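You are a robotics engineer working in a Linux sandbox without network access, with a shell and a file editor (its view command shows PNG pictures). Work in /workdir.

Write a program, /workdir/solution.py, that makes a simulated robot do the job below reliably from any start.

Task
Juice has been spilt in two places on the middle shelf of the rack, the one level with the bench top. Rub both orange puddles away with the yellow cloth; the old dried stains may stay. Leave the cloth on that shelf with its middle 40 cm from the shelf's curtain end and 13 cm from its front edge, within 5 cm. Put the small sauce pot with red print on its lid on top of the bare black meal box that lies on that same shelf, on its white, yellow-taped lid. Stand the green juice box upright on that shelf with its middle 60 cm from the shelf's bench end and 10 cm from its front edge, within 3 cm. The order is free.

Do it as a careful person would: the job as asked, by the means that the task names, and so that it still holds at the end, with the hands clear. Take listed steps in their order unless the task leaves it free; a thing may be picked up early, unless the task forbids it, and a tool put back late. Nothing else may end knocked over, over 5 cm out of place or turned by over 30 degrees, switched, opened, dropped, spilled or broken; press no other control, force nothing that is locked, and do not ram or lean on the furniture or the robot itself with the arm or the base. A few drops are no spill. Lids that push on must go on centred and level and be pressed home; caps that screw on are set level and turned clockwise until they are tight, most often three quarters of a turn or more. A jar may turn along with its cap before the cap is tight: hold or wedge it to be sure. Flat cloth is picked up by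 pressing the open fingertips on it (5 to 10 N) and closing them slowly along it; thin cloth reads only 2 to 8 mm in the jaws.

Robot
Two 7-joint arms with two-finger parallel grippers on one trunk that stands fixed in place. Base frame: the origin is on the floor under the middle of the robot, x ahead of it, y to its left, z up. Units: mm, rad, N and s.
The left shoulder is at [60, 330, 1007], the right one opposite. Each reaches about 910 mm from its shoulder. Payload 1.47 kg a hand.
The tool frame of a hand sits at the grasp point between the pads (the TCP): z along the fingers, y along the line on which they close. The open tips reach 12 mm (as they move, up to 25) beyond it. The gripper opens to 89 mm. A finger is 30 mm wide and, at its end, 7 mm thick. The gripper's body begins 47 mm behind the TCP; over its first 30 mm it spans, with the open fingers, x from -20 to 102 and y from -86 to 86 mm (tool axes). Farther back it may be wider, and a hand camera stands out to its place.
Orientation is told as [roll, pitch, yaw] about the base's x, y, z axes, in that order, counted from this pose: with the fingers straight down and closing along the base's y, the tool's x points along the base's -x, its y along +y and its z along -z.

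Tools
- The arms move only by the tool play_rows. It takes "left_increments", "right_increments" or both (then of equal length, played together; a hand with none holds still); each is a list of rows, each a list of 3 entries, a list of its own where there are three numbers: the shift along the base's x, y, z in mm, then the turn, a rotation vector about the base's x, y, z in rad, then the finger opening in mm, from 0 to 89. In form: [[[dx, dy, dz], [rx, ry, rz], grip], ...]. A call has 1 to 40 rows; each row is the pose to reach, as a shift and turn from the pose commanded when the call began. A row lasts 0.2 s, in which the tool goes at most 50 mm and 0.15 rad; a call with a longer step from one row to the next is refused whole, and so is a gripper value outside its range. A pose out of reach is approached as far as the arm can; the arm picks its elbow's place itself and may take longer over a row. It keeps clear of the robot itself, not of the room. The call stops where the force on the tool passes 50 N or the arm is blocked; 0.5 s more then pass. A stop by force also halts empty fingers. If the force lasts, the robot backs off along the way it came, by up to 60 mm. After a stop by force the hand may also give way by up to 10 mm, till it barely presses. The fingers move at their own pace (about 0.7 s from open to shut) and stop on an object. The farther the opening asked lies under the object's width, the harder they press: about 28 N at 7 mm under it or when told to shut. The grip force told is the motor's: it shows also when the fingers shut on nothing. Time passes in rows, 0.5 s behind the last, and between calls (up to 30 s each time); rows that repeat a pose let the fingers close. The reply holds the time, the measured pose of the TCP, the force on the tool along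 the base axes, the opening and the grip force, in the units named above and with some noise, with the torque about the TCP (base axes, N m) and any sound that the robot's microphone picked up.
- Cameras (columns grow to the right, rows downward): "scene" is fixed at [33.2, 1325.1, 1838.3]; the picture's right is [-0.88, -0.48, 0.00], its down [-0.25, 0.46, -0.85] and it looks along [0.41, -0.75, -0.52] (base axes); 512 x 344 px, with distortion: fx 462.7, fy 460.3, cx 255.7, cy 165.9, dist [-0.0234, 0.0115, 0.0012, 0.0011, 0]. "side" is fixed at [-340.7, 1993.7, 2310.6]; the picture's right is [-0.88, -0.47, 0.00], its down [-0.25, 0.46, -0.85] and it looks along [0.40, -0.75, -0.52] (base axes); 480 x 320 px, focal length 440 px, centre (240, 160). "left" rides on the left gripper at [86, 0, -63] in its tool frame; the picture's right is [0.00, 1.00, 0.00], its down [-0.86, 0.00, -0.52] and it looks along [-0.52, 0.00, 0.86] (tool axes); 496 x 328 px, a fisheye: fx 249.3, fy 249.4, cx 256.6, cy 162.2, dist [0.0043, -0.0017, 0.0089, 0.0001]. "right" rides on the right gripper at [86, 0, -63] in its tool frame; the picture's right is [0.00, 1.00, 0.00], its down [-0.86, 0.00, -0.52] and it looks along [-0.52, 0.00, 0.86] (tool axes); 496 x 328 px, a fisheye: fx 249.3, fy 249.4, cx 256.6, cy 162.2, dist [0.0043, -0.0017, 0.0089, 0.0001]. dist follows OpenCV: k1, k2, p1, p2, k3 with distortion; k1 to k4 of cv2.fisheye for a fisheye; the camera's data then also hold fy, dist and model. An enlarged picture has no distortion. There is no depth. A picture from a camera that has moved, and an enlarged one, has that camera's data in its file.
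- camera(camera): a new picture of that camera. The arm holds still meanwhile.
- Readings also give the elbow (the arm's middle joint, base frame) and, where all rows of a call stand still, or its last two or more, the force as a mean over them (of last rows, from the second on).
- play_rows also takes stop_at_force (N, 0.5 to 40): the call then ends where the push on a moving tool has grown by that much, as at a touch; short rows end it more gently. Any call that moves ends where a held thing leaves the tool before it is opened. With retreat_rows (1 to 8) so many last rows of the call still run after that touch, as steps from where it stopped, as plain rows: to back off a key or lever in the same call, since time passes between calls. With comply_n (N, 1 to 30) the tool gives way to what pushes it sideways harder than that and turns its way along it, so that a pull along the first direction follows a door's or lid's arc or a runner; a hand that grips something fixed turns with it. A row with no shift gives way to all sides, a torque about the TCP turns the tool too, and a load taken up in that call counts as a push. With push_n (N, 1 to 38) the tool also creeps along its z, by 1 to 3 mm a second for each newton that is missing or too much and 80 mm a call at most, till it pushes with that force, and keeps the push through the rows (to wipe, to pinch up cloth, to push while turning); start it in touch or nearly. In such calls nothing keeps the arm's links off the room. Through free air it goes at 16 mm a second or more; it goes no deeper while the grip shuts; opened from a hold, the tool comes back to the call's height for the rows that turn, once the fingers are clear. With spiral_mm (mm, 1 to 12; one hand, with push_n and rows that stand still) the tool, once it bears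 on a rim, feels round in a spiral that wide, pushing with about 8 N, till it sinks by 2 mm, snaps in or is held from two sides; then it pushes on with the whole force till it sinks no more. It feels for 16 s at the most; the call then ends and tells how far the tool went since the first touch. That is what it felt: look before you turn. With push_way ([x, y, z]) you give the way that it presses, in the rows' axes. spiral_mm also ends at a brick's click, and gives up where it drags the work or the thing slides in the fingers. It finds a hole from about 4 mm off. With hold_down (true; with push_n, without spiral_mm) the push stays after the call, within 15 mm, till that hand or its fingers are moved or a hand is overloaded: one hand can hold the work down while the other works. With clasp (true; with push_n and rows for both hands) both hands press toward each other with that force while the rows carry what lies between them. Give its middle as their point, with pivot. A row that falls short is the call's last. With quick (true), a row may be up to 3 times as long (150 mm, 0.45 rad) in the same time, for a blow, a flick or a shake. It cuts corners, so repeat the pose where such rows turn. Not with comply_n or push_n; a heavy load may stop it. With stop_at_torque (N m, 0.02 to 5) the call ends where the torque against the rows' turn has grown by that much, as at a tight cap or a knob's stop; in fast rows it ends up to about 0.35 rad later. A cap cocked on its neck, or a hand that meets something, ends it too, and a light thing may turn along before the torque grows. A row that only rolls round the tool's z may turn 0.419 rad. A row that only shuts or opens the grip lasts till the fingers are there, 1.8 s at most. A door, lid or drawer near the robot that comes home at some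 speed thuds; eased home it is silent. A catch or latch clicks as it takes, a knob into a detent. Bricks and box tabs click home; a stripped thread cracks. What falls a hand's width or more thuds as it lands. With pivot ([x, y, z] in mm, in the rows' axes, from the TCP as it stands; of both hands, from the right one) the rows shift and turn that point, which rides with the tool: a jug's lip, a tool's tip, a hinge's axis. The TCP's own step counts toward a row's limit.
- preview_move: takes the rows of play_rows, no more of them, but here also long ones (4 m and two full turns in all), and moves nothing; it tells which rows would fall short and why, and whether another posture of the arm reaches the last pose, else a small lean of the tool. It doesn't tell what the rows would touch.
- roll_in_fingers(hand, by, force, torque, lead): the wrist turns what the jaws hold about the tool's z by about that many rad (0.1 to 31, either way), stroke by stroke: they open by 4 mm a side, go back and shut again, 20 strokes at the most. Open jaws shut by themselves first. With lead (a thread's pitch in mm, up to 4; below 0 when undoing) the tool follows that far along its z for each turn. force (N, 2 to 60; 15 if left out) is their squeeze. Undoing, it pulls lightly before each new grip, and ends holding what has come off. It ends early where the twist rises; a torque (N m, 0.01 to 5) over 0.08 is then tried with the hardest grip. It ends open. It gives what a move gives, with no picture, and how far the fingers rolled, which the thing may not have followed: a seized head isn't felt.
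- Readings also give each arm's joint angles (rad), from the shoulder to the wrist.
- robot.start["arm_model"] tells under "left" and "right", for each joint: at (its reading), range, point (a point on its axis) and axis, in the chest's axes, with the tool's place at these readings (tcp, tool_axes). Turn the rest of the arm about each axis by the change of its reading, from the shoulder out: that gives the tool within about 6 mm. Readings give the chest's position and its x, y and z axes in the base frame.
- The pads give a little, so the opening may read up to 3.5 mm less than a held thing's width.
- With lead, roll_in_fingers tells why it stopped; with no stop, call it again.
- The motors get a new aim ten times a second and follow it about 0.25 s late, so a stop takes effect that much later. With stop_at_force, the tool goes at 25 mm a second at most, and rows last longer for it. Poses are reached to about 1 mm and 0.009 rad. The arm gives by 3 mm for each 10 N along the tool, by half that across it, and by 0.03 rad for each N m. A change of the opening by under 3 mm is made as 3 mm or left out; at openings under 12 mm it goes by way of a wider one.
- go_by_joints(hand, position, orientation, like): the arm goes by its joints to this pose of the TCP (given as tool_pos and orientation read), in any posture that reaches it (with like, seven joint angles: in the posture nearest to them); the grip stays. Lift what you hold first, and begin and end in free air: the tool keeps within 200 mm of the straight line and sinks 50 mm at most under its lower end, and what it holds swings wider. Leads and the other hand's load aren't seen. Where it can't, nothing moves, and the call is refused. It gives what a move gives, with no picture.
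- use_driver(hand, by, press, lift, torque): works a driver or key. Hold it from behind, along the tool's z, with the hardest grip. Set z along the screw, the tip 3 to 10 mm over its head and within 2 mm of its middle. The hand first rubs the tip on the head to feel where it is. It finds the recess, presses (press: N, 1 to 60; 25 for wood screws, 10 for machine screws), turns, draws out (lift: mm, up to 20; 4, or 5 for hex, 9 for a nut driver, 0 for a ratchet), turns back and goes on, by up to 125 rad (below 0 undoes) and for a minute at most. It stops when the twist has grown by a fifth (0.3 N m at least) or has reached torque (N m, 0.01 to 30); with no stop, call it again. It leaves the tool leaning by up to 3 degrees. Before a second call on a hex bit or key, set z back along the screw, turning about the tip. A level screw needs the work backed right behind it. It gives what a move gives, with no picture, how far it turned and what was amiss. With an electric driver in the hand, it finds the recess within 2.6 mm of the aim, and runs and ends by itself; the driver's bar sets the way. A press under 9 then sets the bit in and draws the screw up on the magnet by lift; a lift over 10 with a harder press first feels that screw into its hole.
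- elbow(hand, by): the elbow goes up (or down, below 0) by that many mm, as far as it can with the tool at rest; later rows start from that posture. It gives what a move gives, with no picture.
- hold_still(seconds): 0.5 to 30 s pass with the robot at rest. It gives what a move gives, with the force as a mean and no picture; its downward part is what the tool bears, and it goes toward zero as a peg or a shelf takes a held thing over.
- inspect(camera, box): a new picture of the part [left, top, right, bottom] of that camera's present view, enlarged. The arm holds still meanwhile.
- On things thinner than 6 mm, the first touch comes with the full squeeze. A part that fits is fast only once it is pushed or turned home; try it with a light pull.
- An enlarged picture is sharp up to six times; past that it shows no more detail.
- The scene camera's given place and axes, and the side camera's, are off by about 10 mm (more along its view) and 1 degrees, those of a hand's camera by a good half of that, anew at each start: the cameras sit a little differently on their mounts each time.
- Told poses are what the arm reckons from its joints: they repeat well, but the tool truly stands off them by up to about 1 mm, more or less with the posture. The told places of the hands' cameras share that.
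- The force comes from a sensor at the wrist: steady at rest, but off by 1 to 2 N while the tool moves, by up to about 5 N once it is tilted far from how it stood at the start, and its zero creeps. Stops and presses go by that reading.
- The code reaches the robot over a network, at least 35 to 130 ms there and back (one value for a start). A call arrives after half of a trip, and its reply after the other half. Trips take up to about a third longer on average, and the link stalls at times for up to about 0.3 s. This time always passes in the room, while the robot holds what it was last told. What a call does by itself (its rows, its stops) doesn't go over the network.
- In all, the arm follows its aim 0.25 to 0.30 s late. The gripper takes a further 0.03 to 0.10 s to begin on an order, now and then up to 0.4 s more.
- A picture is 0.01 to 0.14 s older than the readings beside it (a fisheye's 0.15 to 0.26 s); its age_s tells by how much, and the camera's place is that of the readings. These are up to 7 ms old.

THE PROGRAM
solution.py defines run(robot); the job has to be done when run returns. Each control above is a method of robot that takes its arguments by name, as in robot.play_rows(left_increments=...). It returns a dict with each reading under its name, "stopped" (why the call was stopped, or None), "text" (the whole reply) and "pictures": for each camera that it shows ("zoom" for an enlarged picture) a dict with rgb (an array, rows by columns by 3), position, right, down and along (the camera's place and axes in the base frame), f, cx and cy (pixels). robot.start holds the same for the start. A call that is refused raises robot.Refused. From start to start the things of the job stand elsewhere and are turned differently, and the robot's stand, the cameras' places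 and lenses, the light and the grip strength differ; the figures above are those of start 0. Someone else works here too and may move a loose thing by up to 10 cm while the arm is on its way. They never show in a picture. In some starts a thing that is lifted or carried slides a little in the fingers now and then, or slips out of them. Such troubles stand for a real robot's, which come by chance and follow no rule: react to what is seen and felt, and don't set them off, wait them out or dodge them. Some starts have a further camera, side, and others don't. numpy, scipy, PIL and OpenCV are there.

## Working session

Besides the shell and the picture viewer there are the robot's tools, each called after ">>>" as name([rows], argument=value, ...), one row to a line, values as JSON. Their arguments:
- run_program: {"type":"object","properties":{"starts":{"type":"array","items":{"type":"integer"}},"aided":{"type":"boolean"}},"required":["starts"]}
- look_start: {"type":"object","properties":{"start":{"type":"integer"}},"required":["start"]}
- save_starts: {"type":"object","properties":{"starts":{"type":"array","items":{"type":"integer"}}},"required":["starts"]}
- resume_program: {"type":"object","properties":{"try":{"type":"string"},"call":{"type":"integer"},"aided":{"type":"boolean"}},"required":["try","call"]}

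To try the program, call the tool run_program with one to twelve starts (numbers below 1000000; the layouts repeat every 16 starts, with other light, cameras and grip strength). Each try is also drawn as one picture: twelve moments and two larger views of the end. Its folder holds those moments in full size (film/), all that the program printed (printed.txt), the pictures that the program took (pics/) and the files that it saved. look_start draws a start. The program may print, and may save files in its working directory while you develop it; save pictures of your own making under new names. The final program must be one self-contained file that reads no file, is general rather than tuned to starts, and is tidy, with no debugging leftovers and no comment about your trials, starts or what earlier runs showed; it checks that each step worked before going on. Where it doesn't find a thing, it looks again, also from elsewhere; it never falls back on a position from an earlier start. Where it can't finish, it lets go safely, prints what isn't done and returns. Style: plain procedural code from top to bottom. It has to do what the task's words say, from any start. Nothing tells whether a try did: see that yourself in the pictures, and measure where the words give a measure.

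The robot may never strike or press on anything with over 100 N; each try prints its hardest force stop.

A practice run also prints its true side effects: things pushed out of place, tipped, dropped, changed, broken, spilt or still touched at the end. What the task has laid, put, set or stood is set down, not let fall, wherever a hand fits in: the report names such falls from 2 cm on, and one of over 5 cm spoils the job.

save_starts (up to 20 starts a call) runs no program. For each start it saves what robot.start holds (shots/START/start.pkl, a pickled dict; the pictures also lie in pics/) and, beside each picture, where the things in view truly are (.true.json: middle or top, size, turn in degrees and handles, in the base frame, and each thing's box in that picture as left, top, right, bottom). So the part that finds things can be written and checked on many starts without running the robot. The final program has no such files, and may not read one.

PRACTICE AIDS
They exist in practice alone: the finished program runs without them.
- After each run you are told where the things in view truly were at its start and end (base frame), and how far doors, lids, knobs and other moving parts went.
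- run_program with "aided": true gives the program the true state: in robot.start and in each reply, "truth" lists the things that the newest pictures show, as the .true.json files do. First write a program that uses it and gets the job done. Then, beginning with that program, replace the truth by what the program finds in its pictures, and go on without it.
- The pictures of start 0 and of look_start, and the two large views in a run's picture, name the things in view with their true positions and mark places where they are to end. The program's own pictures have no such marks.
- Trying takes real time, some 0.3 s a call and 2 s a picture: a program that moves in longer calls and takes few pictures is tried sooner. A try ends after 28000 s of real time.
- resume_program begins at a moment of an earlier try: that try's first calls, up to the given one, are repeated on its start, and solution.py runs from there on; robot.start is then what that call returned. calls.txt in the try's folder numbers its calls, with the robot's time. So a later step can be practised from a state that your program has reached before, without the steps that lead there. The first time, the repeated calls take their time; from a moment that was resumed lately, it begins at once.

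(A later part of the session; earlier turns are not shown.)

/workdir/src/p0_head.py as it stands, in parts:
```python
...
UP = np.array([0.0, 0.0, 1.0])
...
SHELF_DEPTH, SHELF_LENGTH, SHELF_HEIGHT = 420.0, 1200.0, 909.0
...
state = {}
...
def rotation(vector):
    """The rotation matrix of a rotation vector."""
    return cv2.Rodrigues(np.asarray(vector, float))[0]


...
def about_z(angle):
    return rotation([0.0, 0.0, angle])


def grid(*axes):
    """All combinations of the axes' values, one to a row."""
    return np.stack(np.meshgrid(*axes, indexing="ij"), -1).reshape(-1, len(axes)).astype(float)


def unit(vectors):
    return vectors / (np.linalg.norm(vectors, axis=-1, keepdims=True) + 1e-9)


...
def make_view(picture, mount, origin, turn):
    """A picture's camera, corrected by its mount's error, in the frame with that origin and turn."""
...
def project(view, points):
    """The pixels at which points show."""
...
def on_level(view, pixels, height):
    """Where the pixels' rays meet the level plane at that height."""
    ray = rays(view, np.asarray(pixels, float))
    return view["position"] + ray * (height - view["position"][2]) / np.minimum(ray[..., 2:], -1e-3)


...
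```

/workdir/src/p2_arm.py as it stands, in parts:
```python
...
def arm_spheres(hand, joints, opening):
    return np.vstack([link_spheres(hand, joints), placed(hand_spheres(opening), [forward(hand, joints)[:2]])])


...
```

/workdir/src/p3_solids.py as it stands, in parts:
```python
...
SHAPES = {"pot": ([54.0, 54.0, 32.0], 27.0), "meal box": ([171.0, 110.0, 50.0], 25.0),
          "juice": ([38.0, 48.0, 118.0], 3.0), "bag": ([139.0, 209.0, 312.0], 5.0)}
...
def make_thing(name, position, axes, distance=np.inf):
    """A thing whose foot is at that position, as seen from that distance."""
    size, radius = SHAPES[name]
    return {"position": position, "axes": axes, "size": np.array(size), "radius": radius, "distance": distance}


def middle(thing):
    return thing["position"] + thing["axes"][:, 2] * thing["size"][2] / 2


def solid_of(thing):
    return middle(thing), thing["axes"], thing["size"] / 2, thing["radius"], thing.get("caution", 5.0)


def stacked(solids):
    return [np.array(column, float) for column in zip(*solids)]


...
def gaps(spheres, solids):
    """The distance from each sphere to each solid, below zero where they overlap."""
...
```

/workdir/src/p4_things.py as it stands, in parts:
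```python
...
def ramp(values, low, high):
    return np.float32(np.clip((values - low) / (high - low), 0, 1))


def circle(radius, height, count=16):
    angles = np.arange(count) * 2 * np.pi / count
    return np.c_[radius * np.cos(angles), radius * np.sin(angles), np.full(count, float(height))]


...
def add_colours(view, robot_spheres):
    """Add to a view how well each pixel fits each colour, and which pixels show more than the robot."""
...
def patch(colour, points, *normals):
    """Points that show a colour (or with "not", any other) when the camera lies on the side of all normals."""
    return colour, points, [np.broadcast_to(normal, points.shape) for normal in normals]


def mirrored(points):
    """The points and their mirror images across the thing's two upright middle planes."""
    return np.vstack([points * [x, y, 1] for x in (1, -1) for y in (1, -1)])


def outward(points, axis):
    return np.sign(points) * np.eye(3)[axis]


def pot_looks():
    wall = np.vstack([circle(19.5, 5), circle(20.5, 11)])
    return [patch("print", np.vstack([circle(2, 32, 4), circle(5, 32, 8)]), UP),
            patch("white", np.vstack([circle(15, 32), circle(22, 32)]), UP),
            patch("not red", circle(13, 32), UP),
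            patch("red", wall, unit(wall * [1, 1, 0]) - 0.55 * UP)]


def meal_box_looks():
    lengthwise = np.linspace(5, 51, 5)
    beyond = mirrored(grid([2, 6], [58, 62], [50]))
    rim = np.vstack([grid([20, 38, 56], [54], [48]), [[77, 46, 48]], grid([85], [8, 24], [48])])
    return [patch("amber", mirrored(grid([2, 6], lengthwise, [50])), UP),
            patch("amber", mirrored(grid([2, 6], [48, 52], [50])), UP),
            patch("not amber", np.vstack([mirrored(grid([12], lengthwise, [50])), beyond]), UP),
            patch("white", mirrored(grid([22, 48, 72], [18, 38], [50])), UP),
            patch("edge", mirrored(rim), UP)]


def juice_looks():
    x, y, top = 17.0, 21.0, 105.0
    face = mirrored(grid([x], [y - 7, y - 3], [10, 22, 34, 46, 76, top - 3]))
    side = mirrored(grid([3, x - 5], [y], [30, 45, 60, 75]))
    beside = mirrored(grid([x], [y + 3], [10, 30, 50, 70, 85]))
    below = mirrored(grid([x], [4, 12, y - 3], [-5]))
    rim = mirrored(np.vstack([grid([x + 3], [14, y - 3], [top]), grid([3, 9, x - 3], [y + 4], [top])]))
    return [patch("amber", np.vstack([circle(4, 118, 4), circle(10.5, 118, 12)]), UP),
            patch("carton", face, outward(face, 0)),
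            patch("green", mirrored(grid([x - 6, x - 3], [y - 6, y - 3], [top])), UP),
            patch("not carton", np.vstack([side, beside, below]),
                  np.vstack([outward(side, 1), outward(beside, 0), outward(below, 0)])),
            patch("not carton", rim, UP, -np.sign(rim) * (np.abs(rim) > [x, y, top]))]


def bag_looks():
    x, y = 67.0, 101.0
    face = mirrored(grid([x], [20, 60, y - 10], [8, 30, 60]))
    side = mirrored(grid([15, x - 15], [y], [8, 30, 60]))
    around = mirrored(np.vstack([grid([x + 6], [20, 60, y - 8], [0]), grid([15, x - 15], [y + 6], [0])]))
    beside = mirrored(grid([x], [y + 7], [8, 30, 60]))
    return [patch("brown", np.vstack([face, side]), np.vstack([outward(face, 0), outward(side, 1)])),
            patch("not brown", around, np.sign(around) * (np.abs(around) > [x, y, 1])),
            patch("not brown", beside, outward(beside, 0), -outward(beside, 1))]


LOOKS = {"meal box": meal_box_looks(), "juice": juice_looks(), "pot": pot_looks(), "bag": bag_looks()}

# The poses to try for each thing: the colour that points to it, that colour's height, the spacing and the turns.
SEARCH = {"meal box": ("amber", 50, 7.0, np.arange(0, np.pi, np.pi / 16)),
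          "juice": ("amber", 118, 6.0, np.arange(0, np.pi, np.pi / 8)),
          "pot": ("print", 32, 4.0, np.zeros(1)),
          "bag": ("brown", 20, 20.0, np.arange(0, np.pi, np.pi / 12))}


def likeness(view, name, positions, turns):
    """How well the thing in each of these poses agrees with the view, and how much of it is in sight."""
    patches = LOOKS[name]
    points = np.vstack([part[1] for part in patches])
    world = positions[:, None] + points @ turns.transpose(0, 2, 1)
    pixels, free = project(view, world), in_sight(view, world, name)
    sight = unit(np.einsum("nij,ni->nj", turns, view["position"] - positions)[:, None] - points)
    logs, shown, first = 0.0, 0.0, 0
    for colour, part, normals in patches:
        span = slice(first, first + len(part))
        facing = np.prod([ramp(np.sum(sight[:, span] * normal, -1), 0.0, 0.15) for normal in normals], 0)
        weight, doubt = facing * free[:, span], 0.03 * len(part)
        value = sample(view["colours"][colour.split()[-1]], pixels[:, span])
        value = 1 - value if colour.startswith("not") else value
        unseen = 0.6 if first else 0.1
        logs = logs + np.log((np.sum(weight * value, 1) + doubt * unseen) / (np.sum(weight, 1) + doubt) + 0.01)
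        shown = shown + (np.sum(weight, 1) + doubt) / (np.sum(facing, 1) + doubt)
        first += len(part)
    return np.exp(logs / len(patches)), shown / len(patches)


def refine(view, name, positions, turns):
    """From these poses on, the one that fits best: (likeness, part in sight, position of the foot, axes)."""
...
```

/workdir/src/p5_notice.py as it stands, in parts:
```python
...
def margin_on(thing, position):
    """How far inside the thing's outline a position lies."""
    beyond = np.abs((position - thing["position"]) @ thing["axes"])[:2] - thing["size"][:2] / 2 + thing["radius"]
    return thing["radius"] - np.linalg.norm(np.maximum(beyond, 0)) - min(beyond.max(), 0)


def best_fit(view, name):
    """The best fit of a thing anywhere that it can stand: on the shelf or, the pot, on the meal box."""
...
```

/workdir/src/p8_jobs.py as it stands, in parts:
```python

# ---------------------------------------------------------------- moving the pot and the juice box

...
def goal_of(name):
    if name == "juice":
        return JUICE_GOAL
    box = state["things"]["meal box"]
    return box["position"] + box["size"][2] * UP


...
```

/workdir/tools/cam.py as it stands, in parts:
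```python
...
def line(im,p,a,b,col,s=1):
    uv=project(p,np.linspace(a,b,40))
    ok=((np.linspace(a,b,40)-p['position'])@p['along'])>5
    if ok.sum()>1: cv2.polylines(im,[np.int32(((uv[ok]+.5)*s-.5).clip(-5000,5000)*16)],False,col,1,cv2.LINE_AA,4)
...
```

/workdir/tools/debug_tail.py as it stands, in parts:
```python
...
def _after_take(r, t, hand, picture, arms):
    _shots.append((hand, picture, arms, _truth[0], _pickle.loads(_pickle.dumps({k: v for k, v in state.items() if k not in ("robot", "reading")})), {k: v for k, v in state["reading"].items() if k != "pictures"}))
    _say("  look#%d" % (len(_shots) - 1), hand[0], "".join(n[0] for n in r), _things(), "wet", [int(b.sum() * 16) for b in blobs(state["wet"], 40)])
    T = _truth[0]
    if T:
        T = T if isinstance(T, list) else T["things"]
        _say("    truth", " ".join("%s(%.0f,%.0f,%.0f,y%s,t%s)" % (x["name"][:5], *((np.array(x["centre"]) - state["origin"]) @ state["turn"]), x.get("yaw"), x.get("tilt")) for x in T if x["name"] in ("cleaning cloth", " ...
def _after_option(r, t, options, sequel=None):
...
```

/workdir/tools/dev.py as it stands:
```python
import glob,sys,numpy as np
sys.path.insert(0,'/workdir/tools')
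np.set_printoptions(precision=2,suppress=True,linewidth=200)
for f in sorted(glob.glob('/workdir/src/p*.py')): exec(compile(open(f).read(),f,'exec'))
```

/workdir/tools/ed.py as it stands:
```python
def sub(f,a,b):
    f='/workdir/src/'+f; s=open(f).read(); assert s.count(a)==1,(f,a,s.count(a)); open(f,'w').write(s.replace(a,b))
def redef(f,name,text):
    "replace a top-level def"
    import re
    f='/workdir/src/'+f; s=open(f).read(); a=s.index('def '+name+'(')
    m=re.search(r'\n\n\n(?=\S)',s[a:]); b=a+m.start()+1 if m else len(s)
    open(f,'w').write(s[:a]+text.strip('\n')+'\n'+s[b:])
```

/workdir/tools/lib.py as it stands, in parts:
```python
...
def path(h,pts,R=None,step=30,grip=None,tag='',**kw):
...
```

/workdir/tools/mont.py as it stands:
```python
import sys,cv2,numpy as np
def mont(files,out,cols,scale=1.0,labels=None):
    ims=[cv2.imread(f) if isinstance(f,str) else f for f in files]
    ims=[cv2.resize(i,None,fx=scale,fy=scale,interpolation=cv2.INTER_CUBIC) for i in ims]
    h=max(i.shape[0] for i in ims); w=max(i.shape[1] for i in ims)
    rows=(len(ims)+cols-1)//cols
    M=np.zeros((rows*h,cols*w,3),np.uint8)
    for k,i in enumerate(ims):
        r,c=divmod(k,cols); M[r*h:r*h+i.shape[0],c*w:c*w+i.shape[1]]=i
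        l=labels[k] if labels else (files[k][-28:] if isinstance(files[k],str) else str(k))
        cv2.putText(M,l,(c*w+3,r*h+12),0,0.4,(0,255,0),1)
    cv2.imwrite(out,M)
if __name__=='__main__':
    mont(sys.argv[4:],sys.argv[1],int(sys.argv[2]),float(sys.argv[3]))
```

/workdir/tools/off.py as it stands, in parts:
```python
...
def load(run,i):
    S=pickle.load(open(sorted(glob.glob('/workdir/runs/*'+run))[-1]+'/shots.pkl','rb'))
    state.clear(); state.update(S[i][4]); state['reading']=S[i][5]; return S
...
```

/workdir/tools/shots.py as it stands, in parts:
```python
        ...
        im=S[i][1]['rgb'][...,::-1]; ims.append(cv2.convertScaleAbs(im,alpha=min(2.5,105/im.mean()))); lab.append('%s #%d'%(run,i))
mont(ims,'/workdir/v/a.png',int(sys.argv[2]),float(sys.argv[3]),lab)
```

```bash
cd /workdir && cat > tools/t_all.py <<'E'
# python3 tools/t_all.py name[,name] [glob] : detector over recorded shots, without knowledge of the thing itself
from dev import *
import pickle,time,multiprocessing as mp
N={'pot':'chilli sauce pot','meal box':'taped box of rice','juice':'juice box','bag':None}
names=sys.argv[1].split(','); pat=sys.argv[2] if len(sys.argv)>2 else '*'
cv2.setNumThreads(1)
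def one(f):
    S=pickle.load(open(f,'rb')); out=[]
    for i,(hand,pic,arms,T,st,rd) in enumerate(S):
        if not T or (i>30 and i%3): continue
        T={x['name']:x for x in (T if isinstance(T,list) else T['things'])}
        state.clear(); state.update(st); state['reading']=rd
        v=add_colours(make_view(pic,state['mount'][hand],state['origin'],state['turn']),np.vstack([arm_spheres(*a) for a in arms]))
        tr=lambda n:(np.array(T[N[n]]['centre'])-state['origin'])@state['turn'] if N[n] else np.array([298,136,0])
        for n in names:
            if state['held'] and state['held'][0]==n or (N[n] and N[n] not in T): continue
            state['things']={'meal box':make_thing('meal box',tr('meal box')*[1,1,0],about_z(np.radians(T[N['meal box']]['yaw'])))} if n=='pot' and N['meal box'] in T else {}
            sc,seen,pos,R=best_fit(v,n)
            if pos is None or seen<.78: continue
            e=np.linalg.norm((middle(make_thing(n,pos,R))-tr(n))[:2])
            out.append((n,f.split('/')[-2].replace('_start',':'),i,round(float(sc),2),round(float(e)),T[N[n]]['tilt'] if N[n] else 0,int(np.degrees(np.arccos(R[2,2])))))
    return out
if __name__=='__main__':
    R=sum(mp.Pool(2).map(one,sorted(glob.glob('/workdir/runs/%s/shots.pkl'%pat)),1),[])
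    for n in names:
        for lying in (0,1):
            A=[r for r in R if r[0]==n and (r[5]>45)==lying]
            good=sorted([r for r in A if r[4]<13 and (r[6]>45)==lying],key=lambda r:r[3]); bad=sorted([r for r in A if r not in good],key=lambda r:-r[3])
            if not A: continue
            print('==',n,'lying' if lying else 'upright','true',len(good),np.percentile([r[3] for r in good] or [0],[0,2,10,50]),'err',np.percentile([r[4] for r in good] or [0],[50,90,100]))
            print(' low ',[r[1:5] for r in good[:6]]); print(' false',[r[1:5] for r in bad[:10]])
E
time OMP_NUM_THREADS=1 OPENBLAS_NUM_THREADS=1 python3 tools/t_all.py "pot,juice,meal box,bag"
```

```text
/workdir/tools/t_all.py:21: RuntimeWarning: invalid value encountered in arccos
  out.append((n,f.split('/')[-2].replace('_start',':'),i,round(float(sc),2),round(float(e)),T[N[n]]['tilt'] if N[n] else 0,int(np.degrees(np.arccos(R[2,2])))))
/workdir/tools/t_all.py:21: RuntimeWarning: invalid value encountered in arccos
  out.append((n,f.split('/')[-2].replace('_start',':'),i,round(float(sc),2),round(float(e)),T[N[n]]['tilt'] if N[n] else 0,int(np.degrees(np.arccos(R[2,2])))))
multiprocessing.pool.RemoteTraceback: 
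"""
Traceback (most recent call last):
  File "/workdir/tools/t_all.py", line 21, in one
    out.append((n,f.split('/')[-2].replace('_start',':'),i,round(float(sc),2),round(float(e)),T[N[n]]['tilt'] if N[n] else 0,int(np.degrees(np.arccos(R[2,2])))))
                                                                                                                             ~~~^^^^^^^^^^^^^^^^^^^^^^^^^^^^^^^
ValueError: cannot convert float NaN to integer
"""

The above exception was the direct cause of the following exception:

Traceback (most recent call last):
  File "/workdir/tools/t_all.py", line 24, in <module>
    R=sum(mp.Pool(2).map(one,sorted(glob.glob('/workdir/runs/%s/shots.pkl'%pat)),1),[])
          ~~~~~~~~~~~~~~^^^^^^^^^^^^^^^^^^^^^^^^^^^^^^^^^^^^^^^^^^^^^^^^^^^^^^^^^^^
ValueError: cannot convert float NaN to integer

real	0m8.990s
user	0m15.448s
sys	0m1.181s
```

```bash
cd /workdir && mkdir -p bak/011 && cp src/* bak/011/ && cat tools/ed.py && sed -i 's/np.arccos(R\[2,2\])/np.arccos(np.clip(R[2,2],-1,1))/' tools/t_all.py && time OMP_NUM_THREADS=1 OPENBLAS_NUM_THREADS=1 python3 tools/t_all.py "pot,juice,meal box,bag"
```

```text
def sub(f,a,b):
    f='/workdir/src/'+f; s=open(f).read(); assert s.count(a)==1,(f,a,s.count(a)); open(f,'w').write(s.replace(a,b))
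def redef(f,name,text):
    "replace a top-level def"
    import re
    f='/workdir/src/'+f; s=open(f).read(); a=s.index('def '+name+'(')
    m=re.search(r'\n\n\n(?=\S)',s[a:]); b=a+m.start()+1 if m else len(s)
    open(f,'w').write(s[:a]+text.strip('\n')+'\n'+s[b:])
== pot upright true 238 [0.56 0.68 0.8  0.85] err [ 2.   4.3 12. ]
 low  [('010:42', 2, 0.56, 7), ('011:62', 22, 0.6, 12), ('010:41', 0, 0.63, 3), ('011:62', 25, 0.63, 12), ('011:62', 42, 0.67, 11), ('011:62', 29, 0.68, 11)]
 false [('011:61', 10, 0.84, 25), ('010:41', 4, 0.83, 21), ('011:62', 26, 0.75, 13), ('011:49', 18, 0.73, 414), ('011:56', 12, 0.73, 317), ('011:62', 11, 0.73, 566), ('011:49', 17, 0.72, 415), ('011:49', 21, 0.72, 414), ('011:56', 11, 0.72, 317), ('011:61', 36, 0.72, 560)]
== juice upright true 238 [0.72 0.75 0.79 0.86] err [ 2.  4. 10.]
 low  [('011:51', 4, 0.72, 10), ('010:37', 13, 0.73, 1), ('010:38', 10, 0.73, 4), ('011:60', 14, 0.74, 5), ('011:61', 9, 0.74, 9), ('009:32', 17, 0.75, 3)]
 false [('011:62', 17, 0.76, 60), ('011:62', 22, 0.76, 33), ('011:62', 23, 0.74, 40), ('011:62', 21, 0.73, 28), ('011:62', 24, 0.71, 18), ('011:60', 6, 0.51, 27), ('011:61', 11, 0.45, 195), ('011:61', 12, 0.45, 209), ('010:41', 20, 0.44, 119), ('011:62', 18, 0.44, 520)]
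== juice lying true 0 [0. 0. 0. 0.] err [0. 0. 0.]
 low  []
 false [('011:49', 29, 0.62, 64), ('011:61', 90, 0.61, 107), ('011:49', 27, 0.6, 60), ('011:49', 39, 0.6, 41), ('011:56', 51, 0.59, 49), ('011:49', 23, 0.58, 57), ('011:49', 24, 0.58, 62), ('011:49', 33, 0.58, 104), ('011:49', 75, 0.58, 51), ('011:49', 26, 0.57, 33)]
== meal box upright true 94 [0.63 0.67 0.76 0.93] err [ 2.  5. 10.]
 low  [('011:61', 39, 0.63, 10), ('011:50', 19, 0.64, 6), ('011:51', 11, 0.67, 5), ('010:41', 12, 0.7, 3), ('010:41', 13, 0.7, 5), ('010:41', 25, 0.71, 5)]
 false [('011:56', 66, 0.86, 44), ('010:38', 15, 0.76, 371), ('011:49', 22, 0.75, 462), ('011:56', 36, 0.75, 29), ('011:56', 51, 0.75, 16), ('011:62', 20, 0.75, 48), ('009:32', 7, 0.74, 337), ('009:32', 9, 0.73, 335), ('009:32', 36, 0.73, 324), ('010:37', 13, 0.73, 503)]
== bag upright true 159 [0.85 0.86 0.88 0.96] err [ 4.  7. 11.]
 low  [('011:49', 72, 0.85, 8), ('010:38', 7, 0.86, 11), ('011:49', 25, 0.86, 9), ('011:56', 36, 0.86, 6), ('010:41', 13, 0.87, 7), ('011:49', 23, 0.87, 6)]
 false [('011:62', 29, 0.97, 23), ('011:62', 42, 0.97, 23), ('011:62', 57, 0.97, 22), ('011:62', 26, 0.96, 22), ('011:62', 27, 0.96, 25), ('011:62', 28, 0.96, 25), ('011:62', 30, 0.96, 24), ('011:62', 48, 0.96, 23), ('011:62', 63, 0.96, 22), ('011:62', 69, 0.96, 23)]
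real	2m5.075s
user	3m53.930s
sys	0m7.973s
```

```bash
cd /workdir && cat > tools/showfit.py <<'E'
# python3 tools/showfit.py name 'RUN:i,j+RUN:k' cols scale : draws the best fit's box
from dev import *
from mont import mont
import pickle
name=sys.argv[1]; ims=[];lab=[]
for spec in sys.argv[2].split('+'):
    run,idx=spec.rsplit(':',1); S=pickle.load(open(sorted(glob.glob('/workdir/runs/*'+run.replace(':','_start')))[-1]+'/shots.pkl','rb'))
    for i in eval('['+idx+']'):
        hand,pic,arms,T,st,rd=S[i]; state.clear(); state.update(st); state['reading']=rd
        state['things']={k:t for k,t in state['things'].items() if k=='meal box' and name=='pot'}
        v=add_colours(make_view(pic,state['mount'][hand],state['origin'],state['turn']),np.vstack([arm_spheres(*a) for a in arms]))
        sc,seen,pos,R=best_fit(v,name); im=pic['rgb'][...,::-1]; im=cv2.convertScaleAbs(im,alpha=min(2.5,105/im.mean())).copy()
        if pos is not None:
            C=grid([-.5,.5],[-.5,.5],[0,1]); P=project(v,pos+(C*SHAPES[name][0])@R.T)
            for a in range(8):
                for b in range(a):
                    if (C[a]!=C[b]).sum()==1: cv2.line(im,tuple(np.int32(P[a])),tuple(np.int32(P[b])),(255,0,255) if C[a,2]+C[b,2]==2 else (0,255,255),1)
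        ims.append(im); lab.append('%s #%d %.2f %.2f'%(run,i,sc,seen))
mont(ims,'/workdir/v/a.png',int(sys.argv[3]),float(sys.argv[4]),lab)
E
python3 tools/showfit.py "meal box" '010:38:15+011:49:22+009:32:7+011:56:66+011:50:19+011:51:11' 3 1.0
```

```text
(no output)
```

View /workdir/v/a.png

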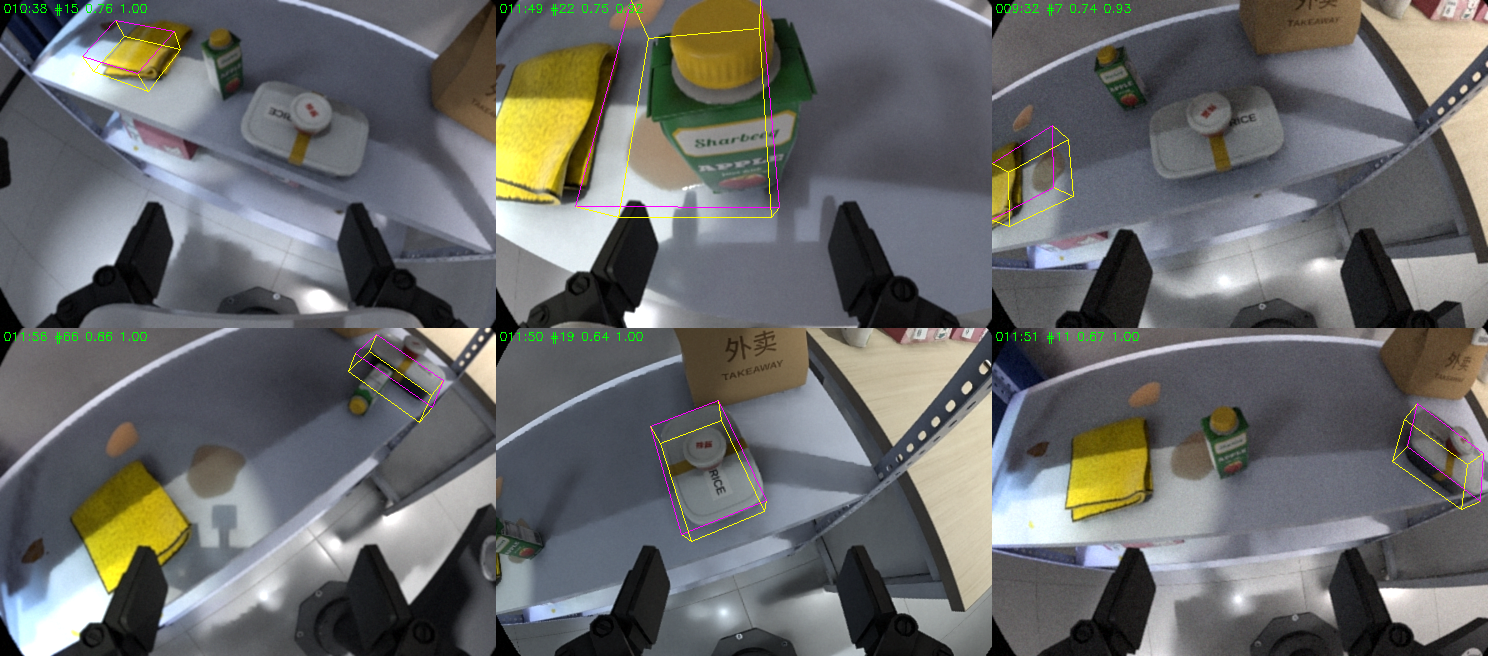

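```bash
cd /workdir && cat > /tmp/e1.py <<'E'
import sys; sys.path.insert(0,'/workdir/tools')
from ed import *
sub('p4_things.py','patch("not red", circle(13, 32), UP),','patch("not carton", np.vstack([circle(13, 32), circle(21, 32)]), UP),')
sub('p4_things.py','''            patch("white", mirrored(grid([22, 48, 72], [18, 38], [50])), UP),
''','''            patch("white", grid([22, 48, 72], [-38, -18, 18, 38], [50]), UP),
            patch("white", grid([-22, -48, -72], [-38, -18, 18, 38], [50]), UP),
''')
sub('p4_things.py','''    return [patch("amber", np.vstack([circle(4, 118, 4), circle(10.5, 118, 12)]), UP),
''','''    cap = np.vstack([circle(4, 118, 4), circle(10.5, 118, 12), circle(11.5, 114, 12)])
    return [patch("amber", cap, np.where(cap[:, 2:] < 118, unit(cap * [1, 1, 0]), UP)),
''')
sub('p4_things.py','''# The poses to try for each thing: the colour that points to it, that colour's height, the spacing and the turns.
SEARCH = {"meal box": ("amber", 50, 7.0, np.arange(0, np.pi, np.pi / 16)),
          "juice": ("amber", 118, 6.0, np.arange(0, np.pi, np.pi / 8)),
          "pot": ("print", 32, 4.0, np.zeros(1)),
          "bag": ("brown", 20, 20.0, np.arange(0, np.pi, np.pi / 12))}
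''','''# The poses to try for each thing: the colour that points to it, that colour's height, the spacing and the turns.
SEARCH = {"meal box": ("amber", 50, 7.0, np.arange(0, np.pi, np.pi / 16)),
          "juice": ("amber", 118, 6.0, np.arange(0, np.pi, np.pi / 8)),
          "pot": ("print", 32, 4.0, np.zeros(1)),
          "bag": ("brown", 20, 20.0, np.arange(0, np.pi, np.pi / 12))}

# The juice box fallen on a wide face or a narrow one: the height of its axis, and its axes with the cap toward x.
FALLEN = [(18.0, rotation([0, np.pi / 2, 0])), (22.0, rotation([0, np.pi / 2, 0]) @ about_z(np.pi / 2))]
''')
redef('p4_things.py','search','''
def spots_of(view, colour, height, spacing, most):
    """The places over the shelf, at that height, where the view shows most of a colour."""
    lines, columns = np.nonzero(view["colours"][colour] * view["free"] > 0.5)
    spots = on_level(view, np.c_[columns, lines], height)[:, :2]
    spots = spots[np.all((spots > -10) & (spots < [SHELF_DEPTH, SHELF_LENGTH]), 1)]
    spots, counts = np.unique((spots / spacing).round(), axis=0, return_counts=True)
    return spacing * spots[np.argsort(-counts)[:most]]


def search(view, name, level=0.0):
    """The best fit in the whole view of the thing standing at that level, as a list of one or none."""
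    colour, height, spacing, yaws = SEARCH[name]
    spots = spots_of(view, colour, level + height, spacing, 400)
    positions = np.repeat(np.c_[spots, np.full(len(spots), level)], len(yaws), 0)
    turns = np.tile([about_z(yaw) for yaw in yaws], (len(spots), 1, 1))
    return [refine(view, name, positions, turns)] if len(spots) else []


def search_fallen(view):
    """The best fits of the juice box lying on the shelf."""
    fits = []
    for height, axes in FALLEN:
        spots = spots_of(view, "green", 25, 10.0, 80)
        turns = np.tile([about_z(yaw) @ axes for yaw in np.arange(0, 2 * np.pi, np.pi / 12)], (len(spots), 1, 1))
        middles = np.repeat(np.c_[spots, np.full(len(spots), height)], 24, 0)
        fits += [refine(view, "juice", middles - 55 * turns[:, :, 2], turns)] if len(spots) else []
    return fits
''')
redef('p5_notice.py','best_fit','''
def has_room(name, position, axes):
    """False if a thing in that pose would sit in another one."""
    centre = np.append(middle(make_thing(name, position, axes)), 0)[None]
    return all(gaps(centre, stacked([solid_of(thing)])) > 10
               for other, thing in state["things"].items() if other not in (name, "cloth"))


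def best_fit(view, name):
    """The best fit of a thing: standing on the shelf, the juice box also lying, the pot also on the meal box."""
    fits, box = search(view, name), state["things"].get("meal box")
    if name == "juice":
        fits += search_fallen(view)
    if name == "pot" and box:
        fits += [fit for fit in search(view, name, box["size"][2]) if margin_on(box, fit[2]) > 0]
    fits = [fit for fit in fits if has_room(name, *fit[2:])]
    return max(fits, key=lambda fit: fit[0], default=(0.0, 0.0, np.zeros(3), None))
''')
E
python3 /tmp/e1.py && sed -i 's/if pos is None or seen/if R is None or seen/' tools/t_all.py && sed -i 's/if pos is not None/if R is not None/' tools/showfit.py && time OMP_NUM_THREADS=1 OPENBLAS_NUM_THREADS=1 python3 tools/t_all.py "pot,juice,meal box"
```

```text
== pot upright true 240 [0.46 0.66 0.79 0.85] err [ 2.  5. 12.]
 low  [('011:62', 23, 0.46, 12), ('010:42', 2, 0.56, 7), ('011:62', 22, 0.6, 12), ('010:41', 0, 0.63, 4), ('011:62', 25, 0.63, 12), ('011:62', 42, 0.67, 11)]
 false [('011:61', 10, 0.84, 25), ('010:41', 4, 0.83, 21), ('011:62', 26, 0.75, 13), ('011:62', 11, 0.74, 566), ('011:61', 36, 0.72, 560), ('011:49', 18, 0.71, 574), ('011:56', 12, 0.68, 317), ('009:32', 63, 0.67, 255), ('009:32', 72, 0.67, 254), ('011:55', 8, 0.67, 153)]
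== juice upright true 239 [0.73 0.75 0.79 0.86] err [2. 4. 9.]
 low  [('010:37', 13, 0.73, 1), ('011:51', 4, 0.74, 9), ('011:60', 14, 0.74, 4), ('011:61', 9, 0.74, 8), ('009:32', 17, 0.75, 3), ('009:32', 30, 0.75, 3)]
 false [('011:62', 17, 0.76, 59), ('011:62', 22, 0.74, 33), ('011:62', 23, 0.73, 43), ('010:41', 14, 0.72, 87), ('010:41', 16, 0.72, 89), ('010:41', 17, 0.72, 90), ('010:41', 18, 0.72, 90), ('010:41', 23, 0.72, 89), ('010:41', 24, 0.72, 88), ('010:41', 26, 0.72, 90)]
== juice lying true 43 [0.59 0.61 0.63 0.69] err [ 3.  5. 12.]
 low  [('011:56', 45, 0.59, 3), ('011:56', 60, 0.61, 2), ('011:56', 23, 0.62, 5), ('011:56', 51, 0.62, 12), ('011:61', 78, 0.63, 3), ('011:49', 60, 0.65, 5)]
 false [('011:49', 30, 0.73, 21), ('011:49', 57, 0.73, 19), ('011:49', 75, 0.72, 20), ('011:61', 90, 0.72, 71), ('011:49', 24, 0.71, 20), ('011:49', 26, 0.71, 44), ('011:49', 48, 0.69, 39), ('011:49', 63, 0.69, 39), ('011:56', 33, 0.68, 37), ('011:49', 23, 0.66, 19)]
== meal box upright true 115 [0.66 0.69 0.75 0.91] err [ 2.  5. 10.]
 low  [('011:63', 11, 0.66, 9), ('011:50', 19, 0.68, 6), ('011:61', 39, 0.68, 10), ('009:32', 54, 0.7, 5), ('011:51', 12, 0.71, 9), ('010:41', 19, 0.72, 3)]
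 false [('011:56', 66, 0.85, 44), ('011:56', 51, 0.78, 16), ('011:56', 36, 0.77, 16), ('011:62', 20, 0.77, 31), ('011:56', 15, 0.74, 344), ('011:56', 17, 0.74, 342), ('011:61', 27, 0.74, 406), ('011:61', 29, 0.74, 13), ('011:61', 66, 0.74, 25), ('011:56', 19, 0.73, 340)]
real	2m40.047s
user	4m58.014s
sys	0m8.716s
```

```bash
cd /workdir && python3 tools/showfit.py pot '011:62:11+009:32:63+011:55:8' 3 1.0 && cp v/a.png v/b.png && python3 tools/showfit.py juice '010:41:14+011:49:30,26+011:61:90+011:56:33,45' 3 1.0 && cp v/a.png v/c.png && python3 tools/showfit.py "meal box" '011:56:15+011:61:27+011:56:19' 3 1.0 && python3 -c "
import cv2,numpy as np
cv2.imwrite('v/a.png',np.vstack([cv2.imread('v/%s.png'%k) for k in 'bca']))"
```

```text
(no output)
```

View /workdir/v/a.png

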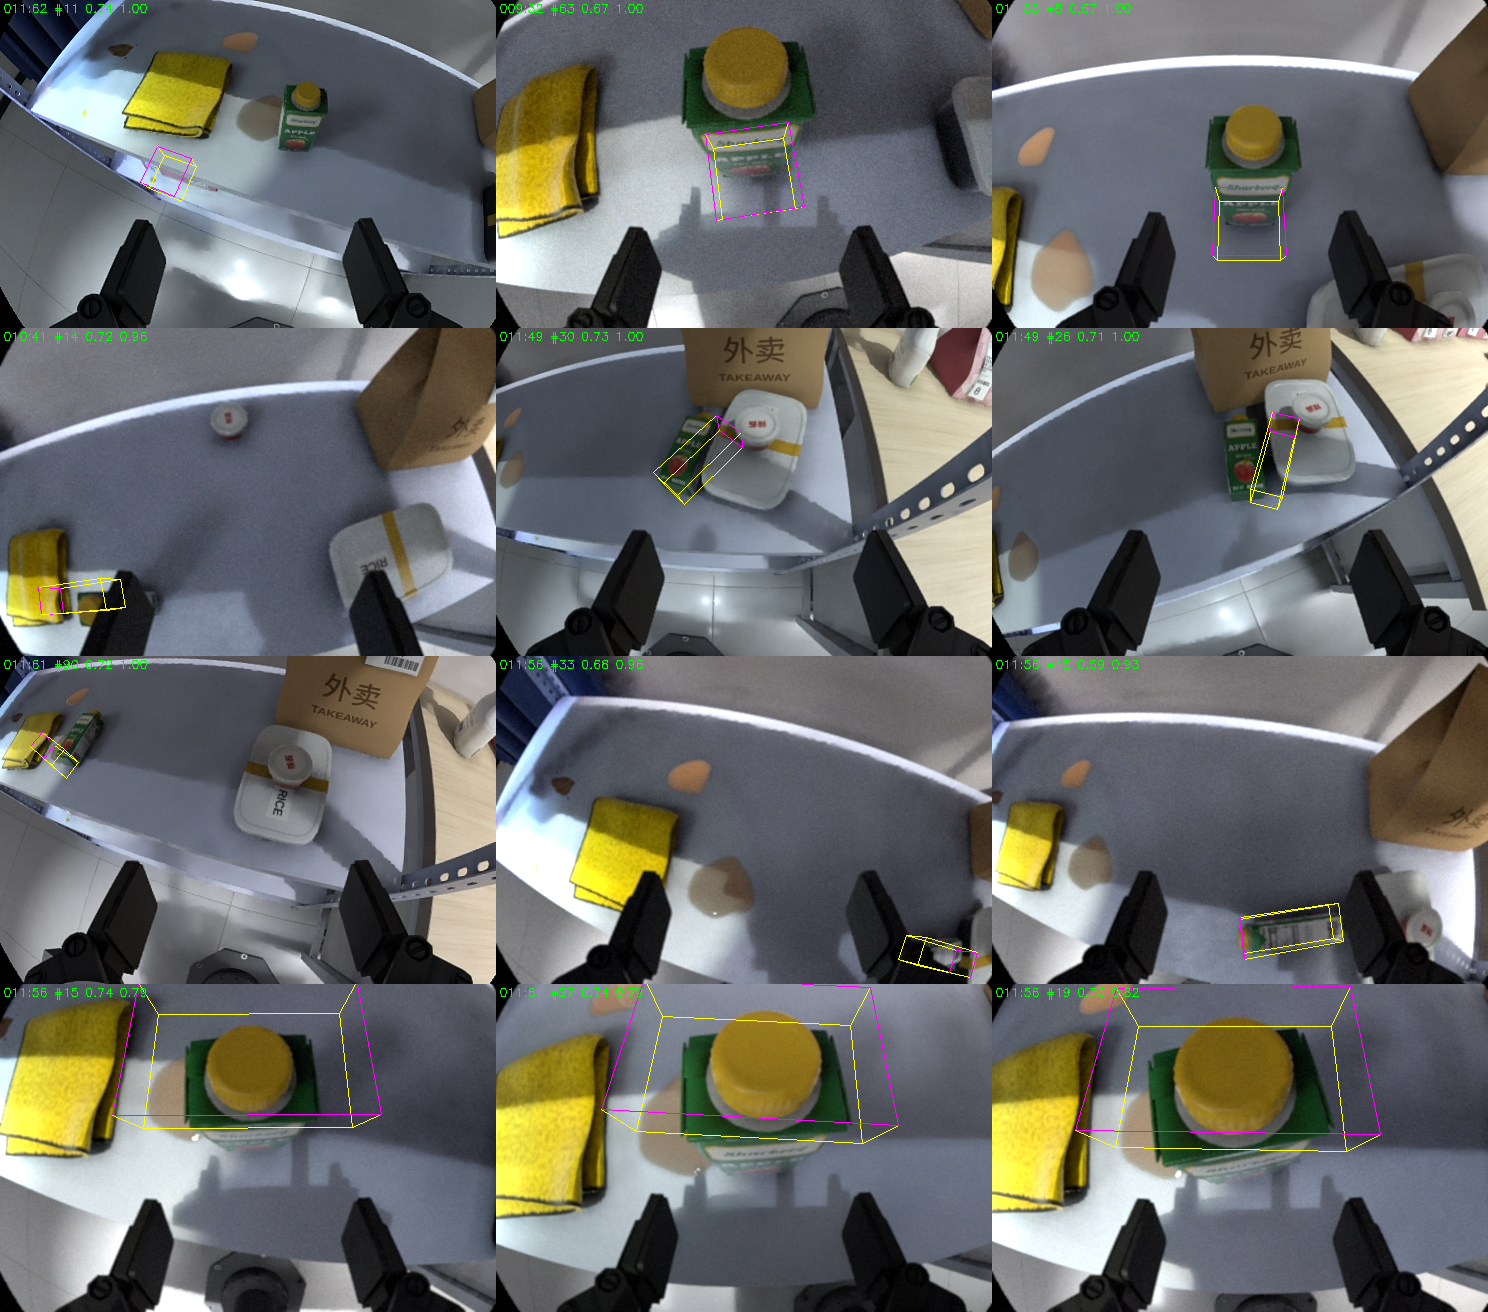

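```bash
cd /workdir && cat > /tmp/l.py <<'E'
import sys; sys.path.insert(0,'/workdir/tools')
from dev import *
from mont import mont
import pickle
ims=[];lab=[]
for run in ('011_start56','011_start62','011_start49','011_start61'):
    S=pickle.load(open('/workdir/runs/%s/shots.pkl'%run,'rb')); C=[]
    for i,(hand,pic,arms,T,st,rd) in enumerate(S):
        T={x['name']:x for x in (T if isinstance(T,list) else T['things'])}
        if 'juice box' not in T or T['juice box']['tilt']<45: continue
        v=make_view(pic,st['mount'][hand],st['origin'],st['turn']); c=(np.array(T['juice box']['centre'])-st['origin'])@st['turn']
        p=project(v,c)
        if 50<p[0]<446 and 45<p[1]<215: C.append((np.linalg.norm(c-v['position']),i,p,c,T['juice box']))
    C.sort(key=lambda x:x[0]); print(run,len(C),C[0][3] if C else '',C[0][4] if C else '')
    seen=[]
    for d,i,p,c,t in C:
        if any(np.linalg.norm(p-q)<25 for q in seen) or len(seen)>=4: continue
        seen.append(p); im=S[i][1]['rgb'][...,::-1]; im=cv2.convertScaleAbs(im,alpha=min(2.5,125/im.mean()))
        ims.append(cv2.resize(cv2.getRectSubPix(im,(110,110),tuple(p)),(330,330),interpolation=cv2.INTER_CUBIC)); lab.append('%s #%d'%(run[-2:],i))
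mont(ims,'/workdir/v/a.png',4,1,lab)
E
python3 /tmp/l.py
```

```text
011_start56 23 [ 87.19 346.84  22.45] {'name': 'juice box', 'centre': [587.0, -155.0, 932.0], 'size': [48.0, 38.0, 118.0], 'yaw': 100.0, 'tilt': 91, 'foot_top_z': [908.0, 957.0]}
011_start62 24 [185.96  31.86  18.56] {'name': 'juice box', 'centre': [787.0, -369.0, 927.0], 'size': [48.0, 38.0, 118.0], 'yaw': 104.0, 'tilt': 90, 'foot_top_z': [908.0, 947.0]}
011_start49 20 [135.97 228.02  17.77] {'name': 'juice box', 'centre': [686.0, -223.0, 927.0], 'size': [48.0, 38.0, 118.0], 'yaw': -105.0, 'tilt': 90, 'foot_top_z': [908.0, 947.0]}
011_start61 32 [137.74 601.74  17.77] {'name': 'juice box', 'centre': [638.0, 403.0, 927.0], 'size': [48.0, 38.0, 118.0], 'yaw': -90.0, 'tilt': 90, 'foot_top_z': [908.0, 947.0]}
```

View /workdir/v/a.png

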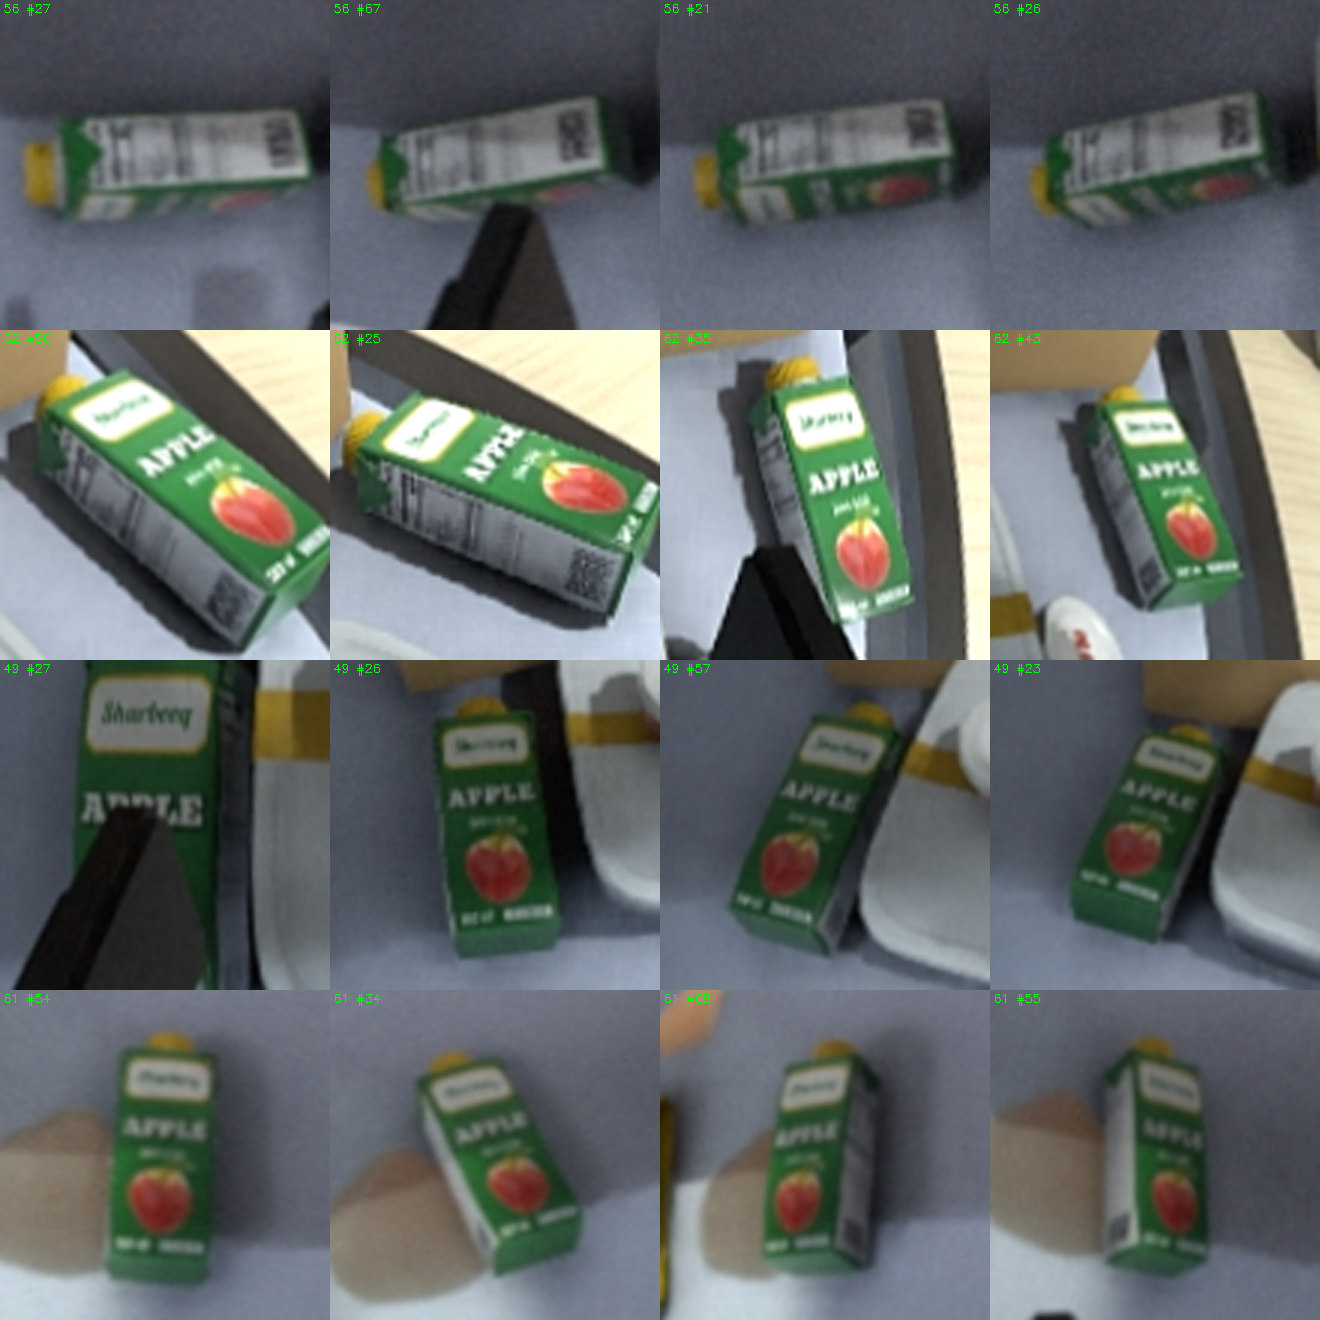

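```bash
cd /workdir && cat > /tmp/e2.py <<'E'
import sys; sys.path.insert(0,'/workdir/tools')
from ed import *
sub('p4_things.py','''    cap = np.vstack([circle(4, 118, 4), circle(10.5, 118, 12), circle(11.5, 114, 12)])
    return [patch("amber", cap, np.where(cap[:, 2:] < 118, unit(cap * [1, 1, 0]), UP)),
''','''    return [patch("amber", np.vstack([circle(4, 118, 4), circle(10.5, 118, 12)]), UP),
''')
sub('p4_things.py','''def bag_looks():''','''def fallen_juice_looks():
    x, y, top = 17.0, 21.0, 105.0
    face = mirrored(grid([x], [y - 7, y - 3], [10, 22, 34, 46, 76, top - 3]))
    side, flap = mirrored(grid([3, x - 5], [y], [15, 30, 45, 60, 75])), mirrored(grid([2, 7], [y], [top - 6]))
    ends = mirrored(grid([x - 4], [y - 7, y - 4], [0, top]))
    beside = mirrored(grid([x + 2], [y + 4], [10, 30, 50, 70, 85]))
    cap = circle(10, 115, 12)
    return [patch("amber", cap, unit(cap * [1, 1, 0]) + 0.4 * UP),
            patch("carton", np.vstack([face, flap, ends]),
                  np.vstack([outward(face, 0), outward(flap, 1), outward(ends - 50 * UP, 2)])),
            patch("edge", np.vstack([face, side]), np.vstack([outward(face, 0), outward(side, 1)])),
            patch("not carton", np.vstack([side, beside]), np.vstack([outward(side, 1), outward(beside, 0)])),
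            patch("not carton", mirrored(grid([x + 3], [y + 3], [-3, top + 4])))]


def bag_looks():''')
sub('p4_things.py','''"bag": bag_looks()}
''','''"bag": bag_looks()}
FALLEN_LOOKS = fallen_juice_looks()
''')
sub('p4_things.py','patches = LOOKS[name]\n','patches = LOOKS[name] if turns[0, 2, 2] > 0.5 else FALLEN_LOOKS\n')
sub('p4_things.py','''        facing = np.prod([ramp(np.sum(sight[:, span] * normal, -1), 0.0, 0.15) for normal in normals], 0)
''','''        facing = np.prod([ramp(np.sum(sight[:, span] * normal, -1), 0.0, 0.15) for normal in normals], 0) + 0*free[:, span]
''')
E
python3 /tmp/e2.py && cat > tools/t_fall.py <<'E'
from dev import *
import pickle,multiprocessing as mp
cv2.setNumThreads(1)
def one(f):
    S=pickle.load(open(f,'rb')); out=[]; seen=[]
    for i,(hand,pic,arms,T,st,rd) in enumerate(S):
        if not T: continue
        T={x['name']:x for x in (T if isinstance(T,list) else T['things'])}
        if 'juice box' not in T or T['juice box']['tilt']<45: continue
        state.clear(); state.update(st); state['reading']=rd
        v=make_view(pic,state['mount'][hand],state['origin'],state['turn'])
        if any(np.linalg.norm(v['position']-q)<15 for q in seen): continue
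        seen.append(v['position'])
        add_colours(v,np.vstack([arm_spheres(*a) for a in arms]))
        tr=lambda n:(np.array(T[n]['centre'])-state['origin'])@state['turn']
        state['things']={'meal box':make_thing('meal box',tr('taped box of rice')*[1,1,0],about_z(np.radians(T['taped box of rice']['yaw'])))}
        fits=[x for x in search_fallen(v) if has_room('juice',*x[2:])]
        if not fits: continue
        sc,sh,pos,R=max(fits,key=lambda x:x[0])
        if sh<.78: continue
        e=np.linalg.norm((middle(make_thing('juice',pos,R))-tr('juice box'))[:2])
        out.append((f.split('/')[-2][-2:],i,round(float(sc),2),round(float(e)),int(np.degrees(np.arctan2(R[1,2],R[0,2]))),int(pos[2]),int(np.linalg.norm(pos-v['position']))))
    return out
if __name__=='__main__':
    for R in mp.Pool(2).map(one,sorted(glob.glob('/workdir/runs/%s/shots.pkl'%(sys.argv[1] if len(sys.argv)>1 else '011*'))),1):
        if R: print(R[0][0],[r[1:] for r in sorted(R,key=lambda r:-r[2])][:14])
E
OMP_NUM_THREADS=1 OPENBLAS_NUM_THREADS=1 python3 tools/t_fall.py
```

```text
49 [(34, 0.95, 4, -15, 17, 321), (24, 0.93, 5, -13, 17, 332), (26, 0.92, 5, -13, 17, 319), (30, 0.91, 4, -13, 17, 336), (39, 0.9, 3, -15, 17, 304), (35, 0.89, 6, -16, 17, 358), (23, 0.88, 5, -13, 17, 350), (32, 0.82, 4, -17, 17, 416), (31, 0.75, 5, -20, 17, 487), (33, 0.71, 7, -20, 17, 553)]
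56 [(21, 0.9, 3, 104, 21, 359), (25, 0.9, 5, 106, 21, 487), (38, 0.9, 5, 110, 21, 521), (27, 0.89, 1, 105, 21, 352), (26, 0.88, 4, 105, 21, 347), (49, 0.82, 9, 111, 21, 372), (28, 0.81, 4, 102, 21, 457), (32, 0.78, 10, 113, 21, 325), (23, 0.77, 2, 99, 21, 469)]
61 [(45, 0.95, 1, 0, 17, 369), (46, 0.93, 1, -1, 17, 312), (41, 0.91, 3, 0, 17, 328), (34, 0.9, 4, -1, 17, 352), (37, 0.9, 3, 1, 17, 343), (38, 0.9, 4, 0, 17, 345), (42, 0.88, 5, -1, 17, 386), (36, 0.87, 5, 0, 17, 343), (40, 0.87, 4, 1, 17, 380), (63, 0.87, 4, -1, 17, 387), (35, 0.86, 4, 4, 17, 519), (62, 0.86, 4, 4, 17, 526), (33, 0.84, 3, 0, 17, 353), (32, 0.83, 3, 1, 17, 353)]
62 [(35, 0.94, 1, 13, 17, 357), (36, 0.93, 4, 12, 17, 488), (25, 0.9, 3, 10, 17, 274), (29, 0.9, 4, 13, 17, 407), (28, 0.89, 5, 13, 17, 365), (30, 0.88, 4, 12, 17, 389), (27, 0.87, 6, 13, 17, 376), (31, 0.87, 4, 12, 17, 510), (53, 0.87, 10, 12, 17, 379), (26, 0.86, 5, 12, 17, 264)]
```

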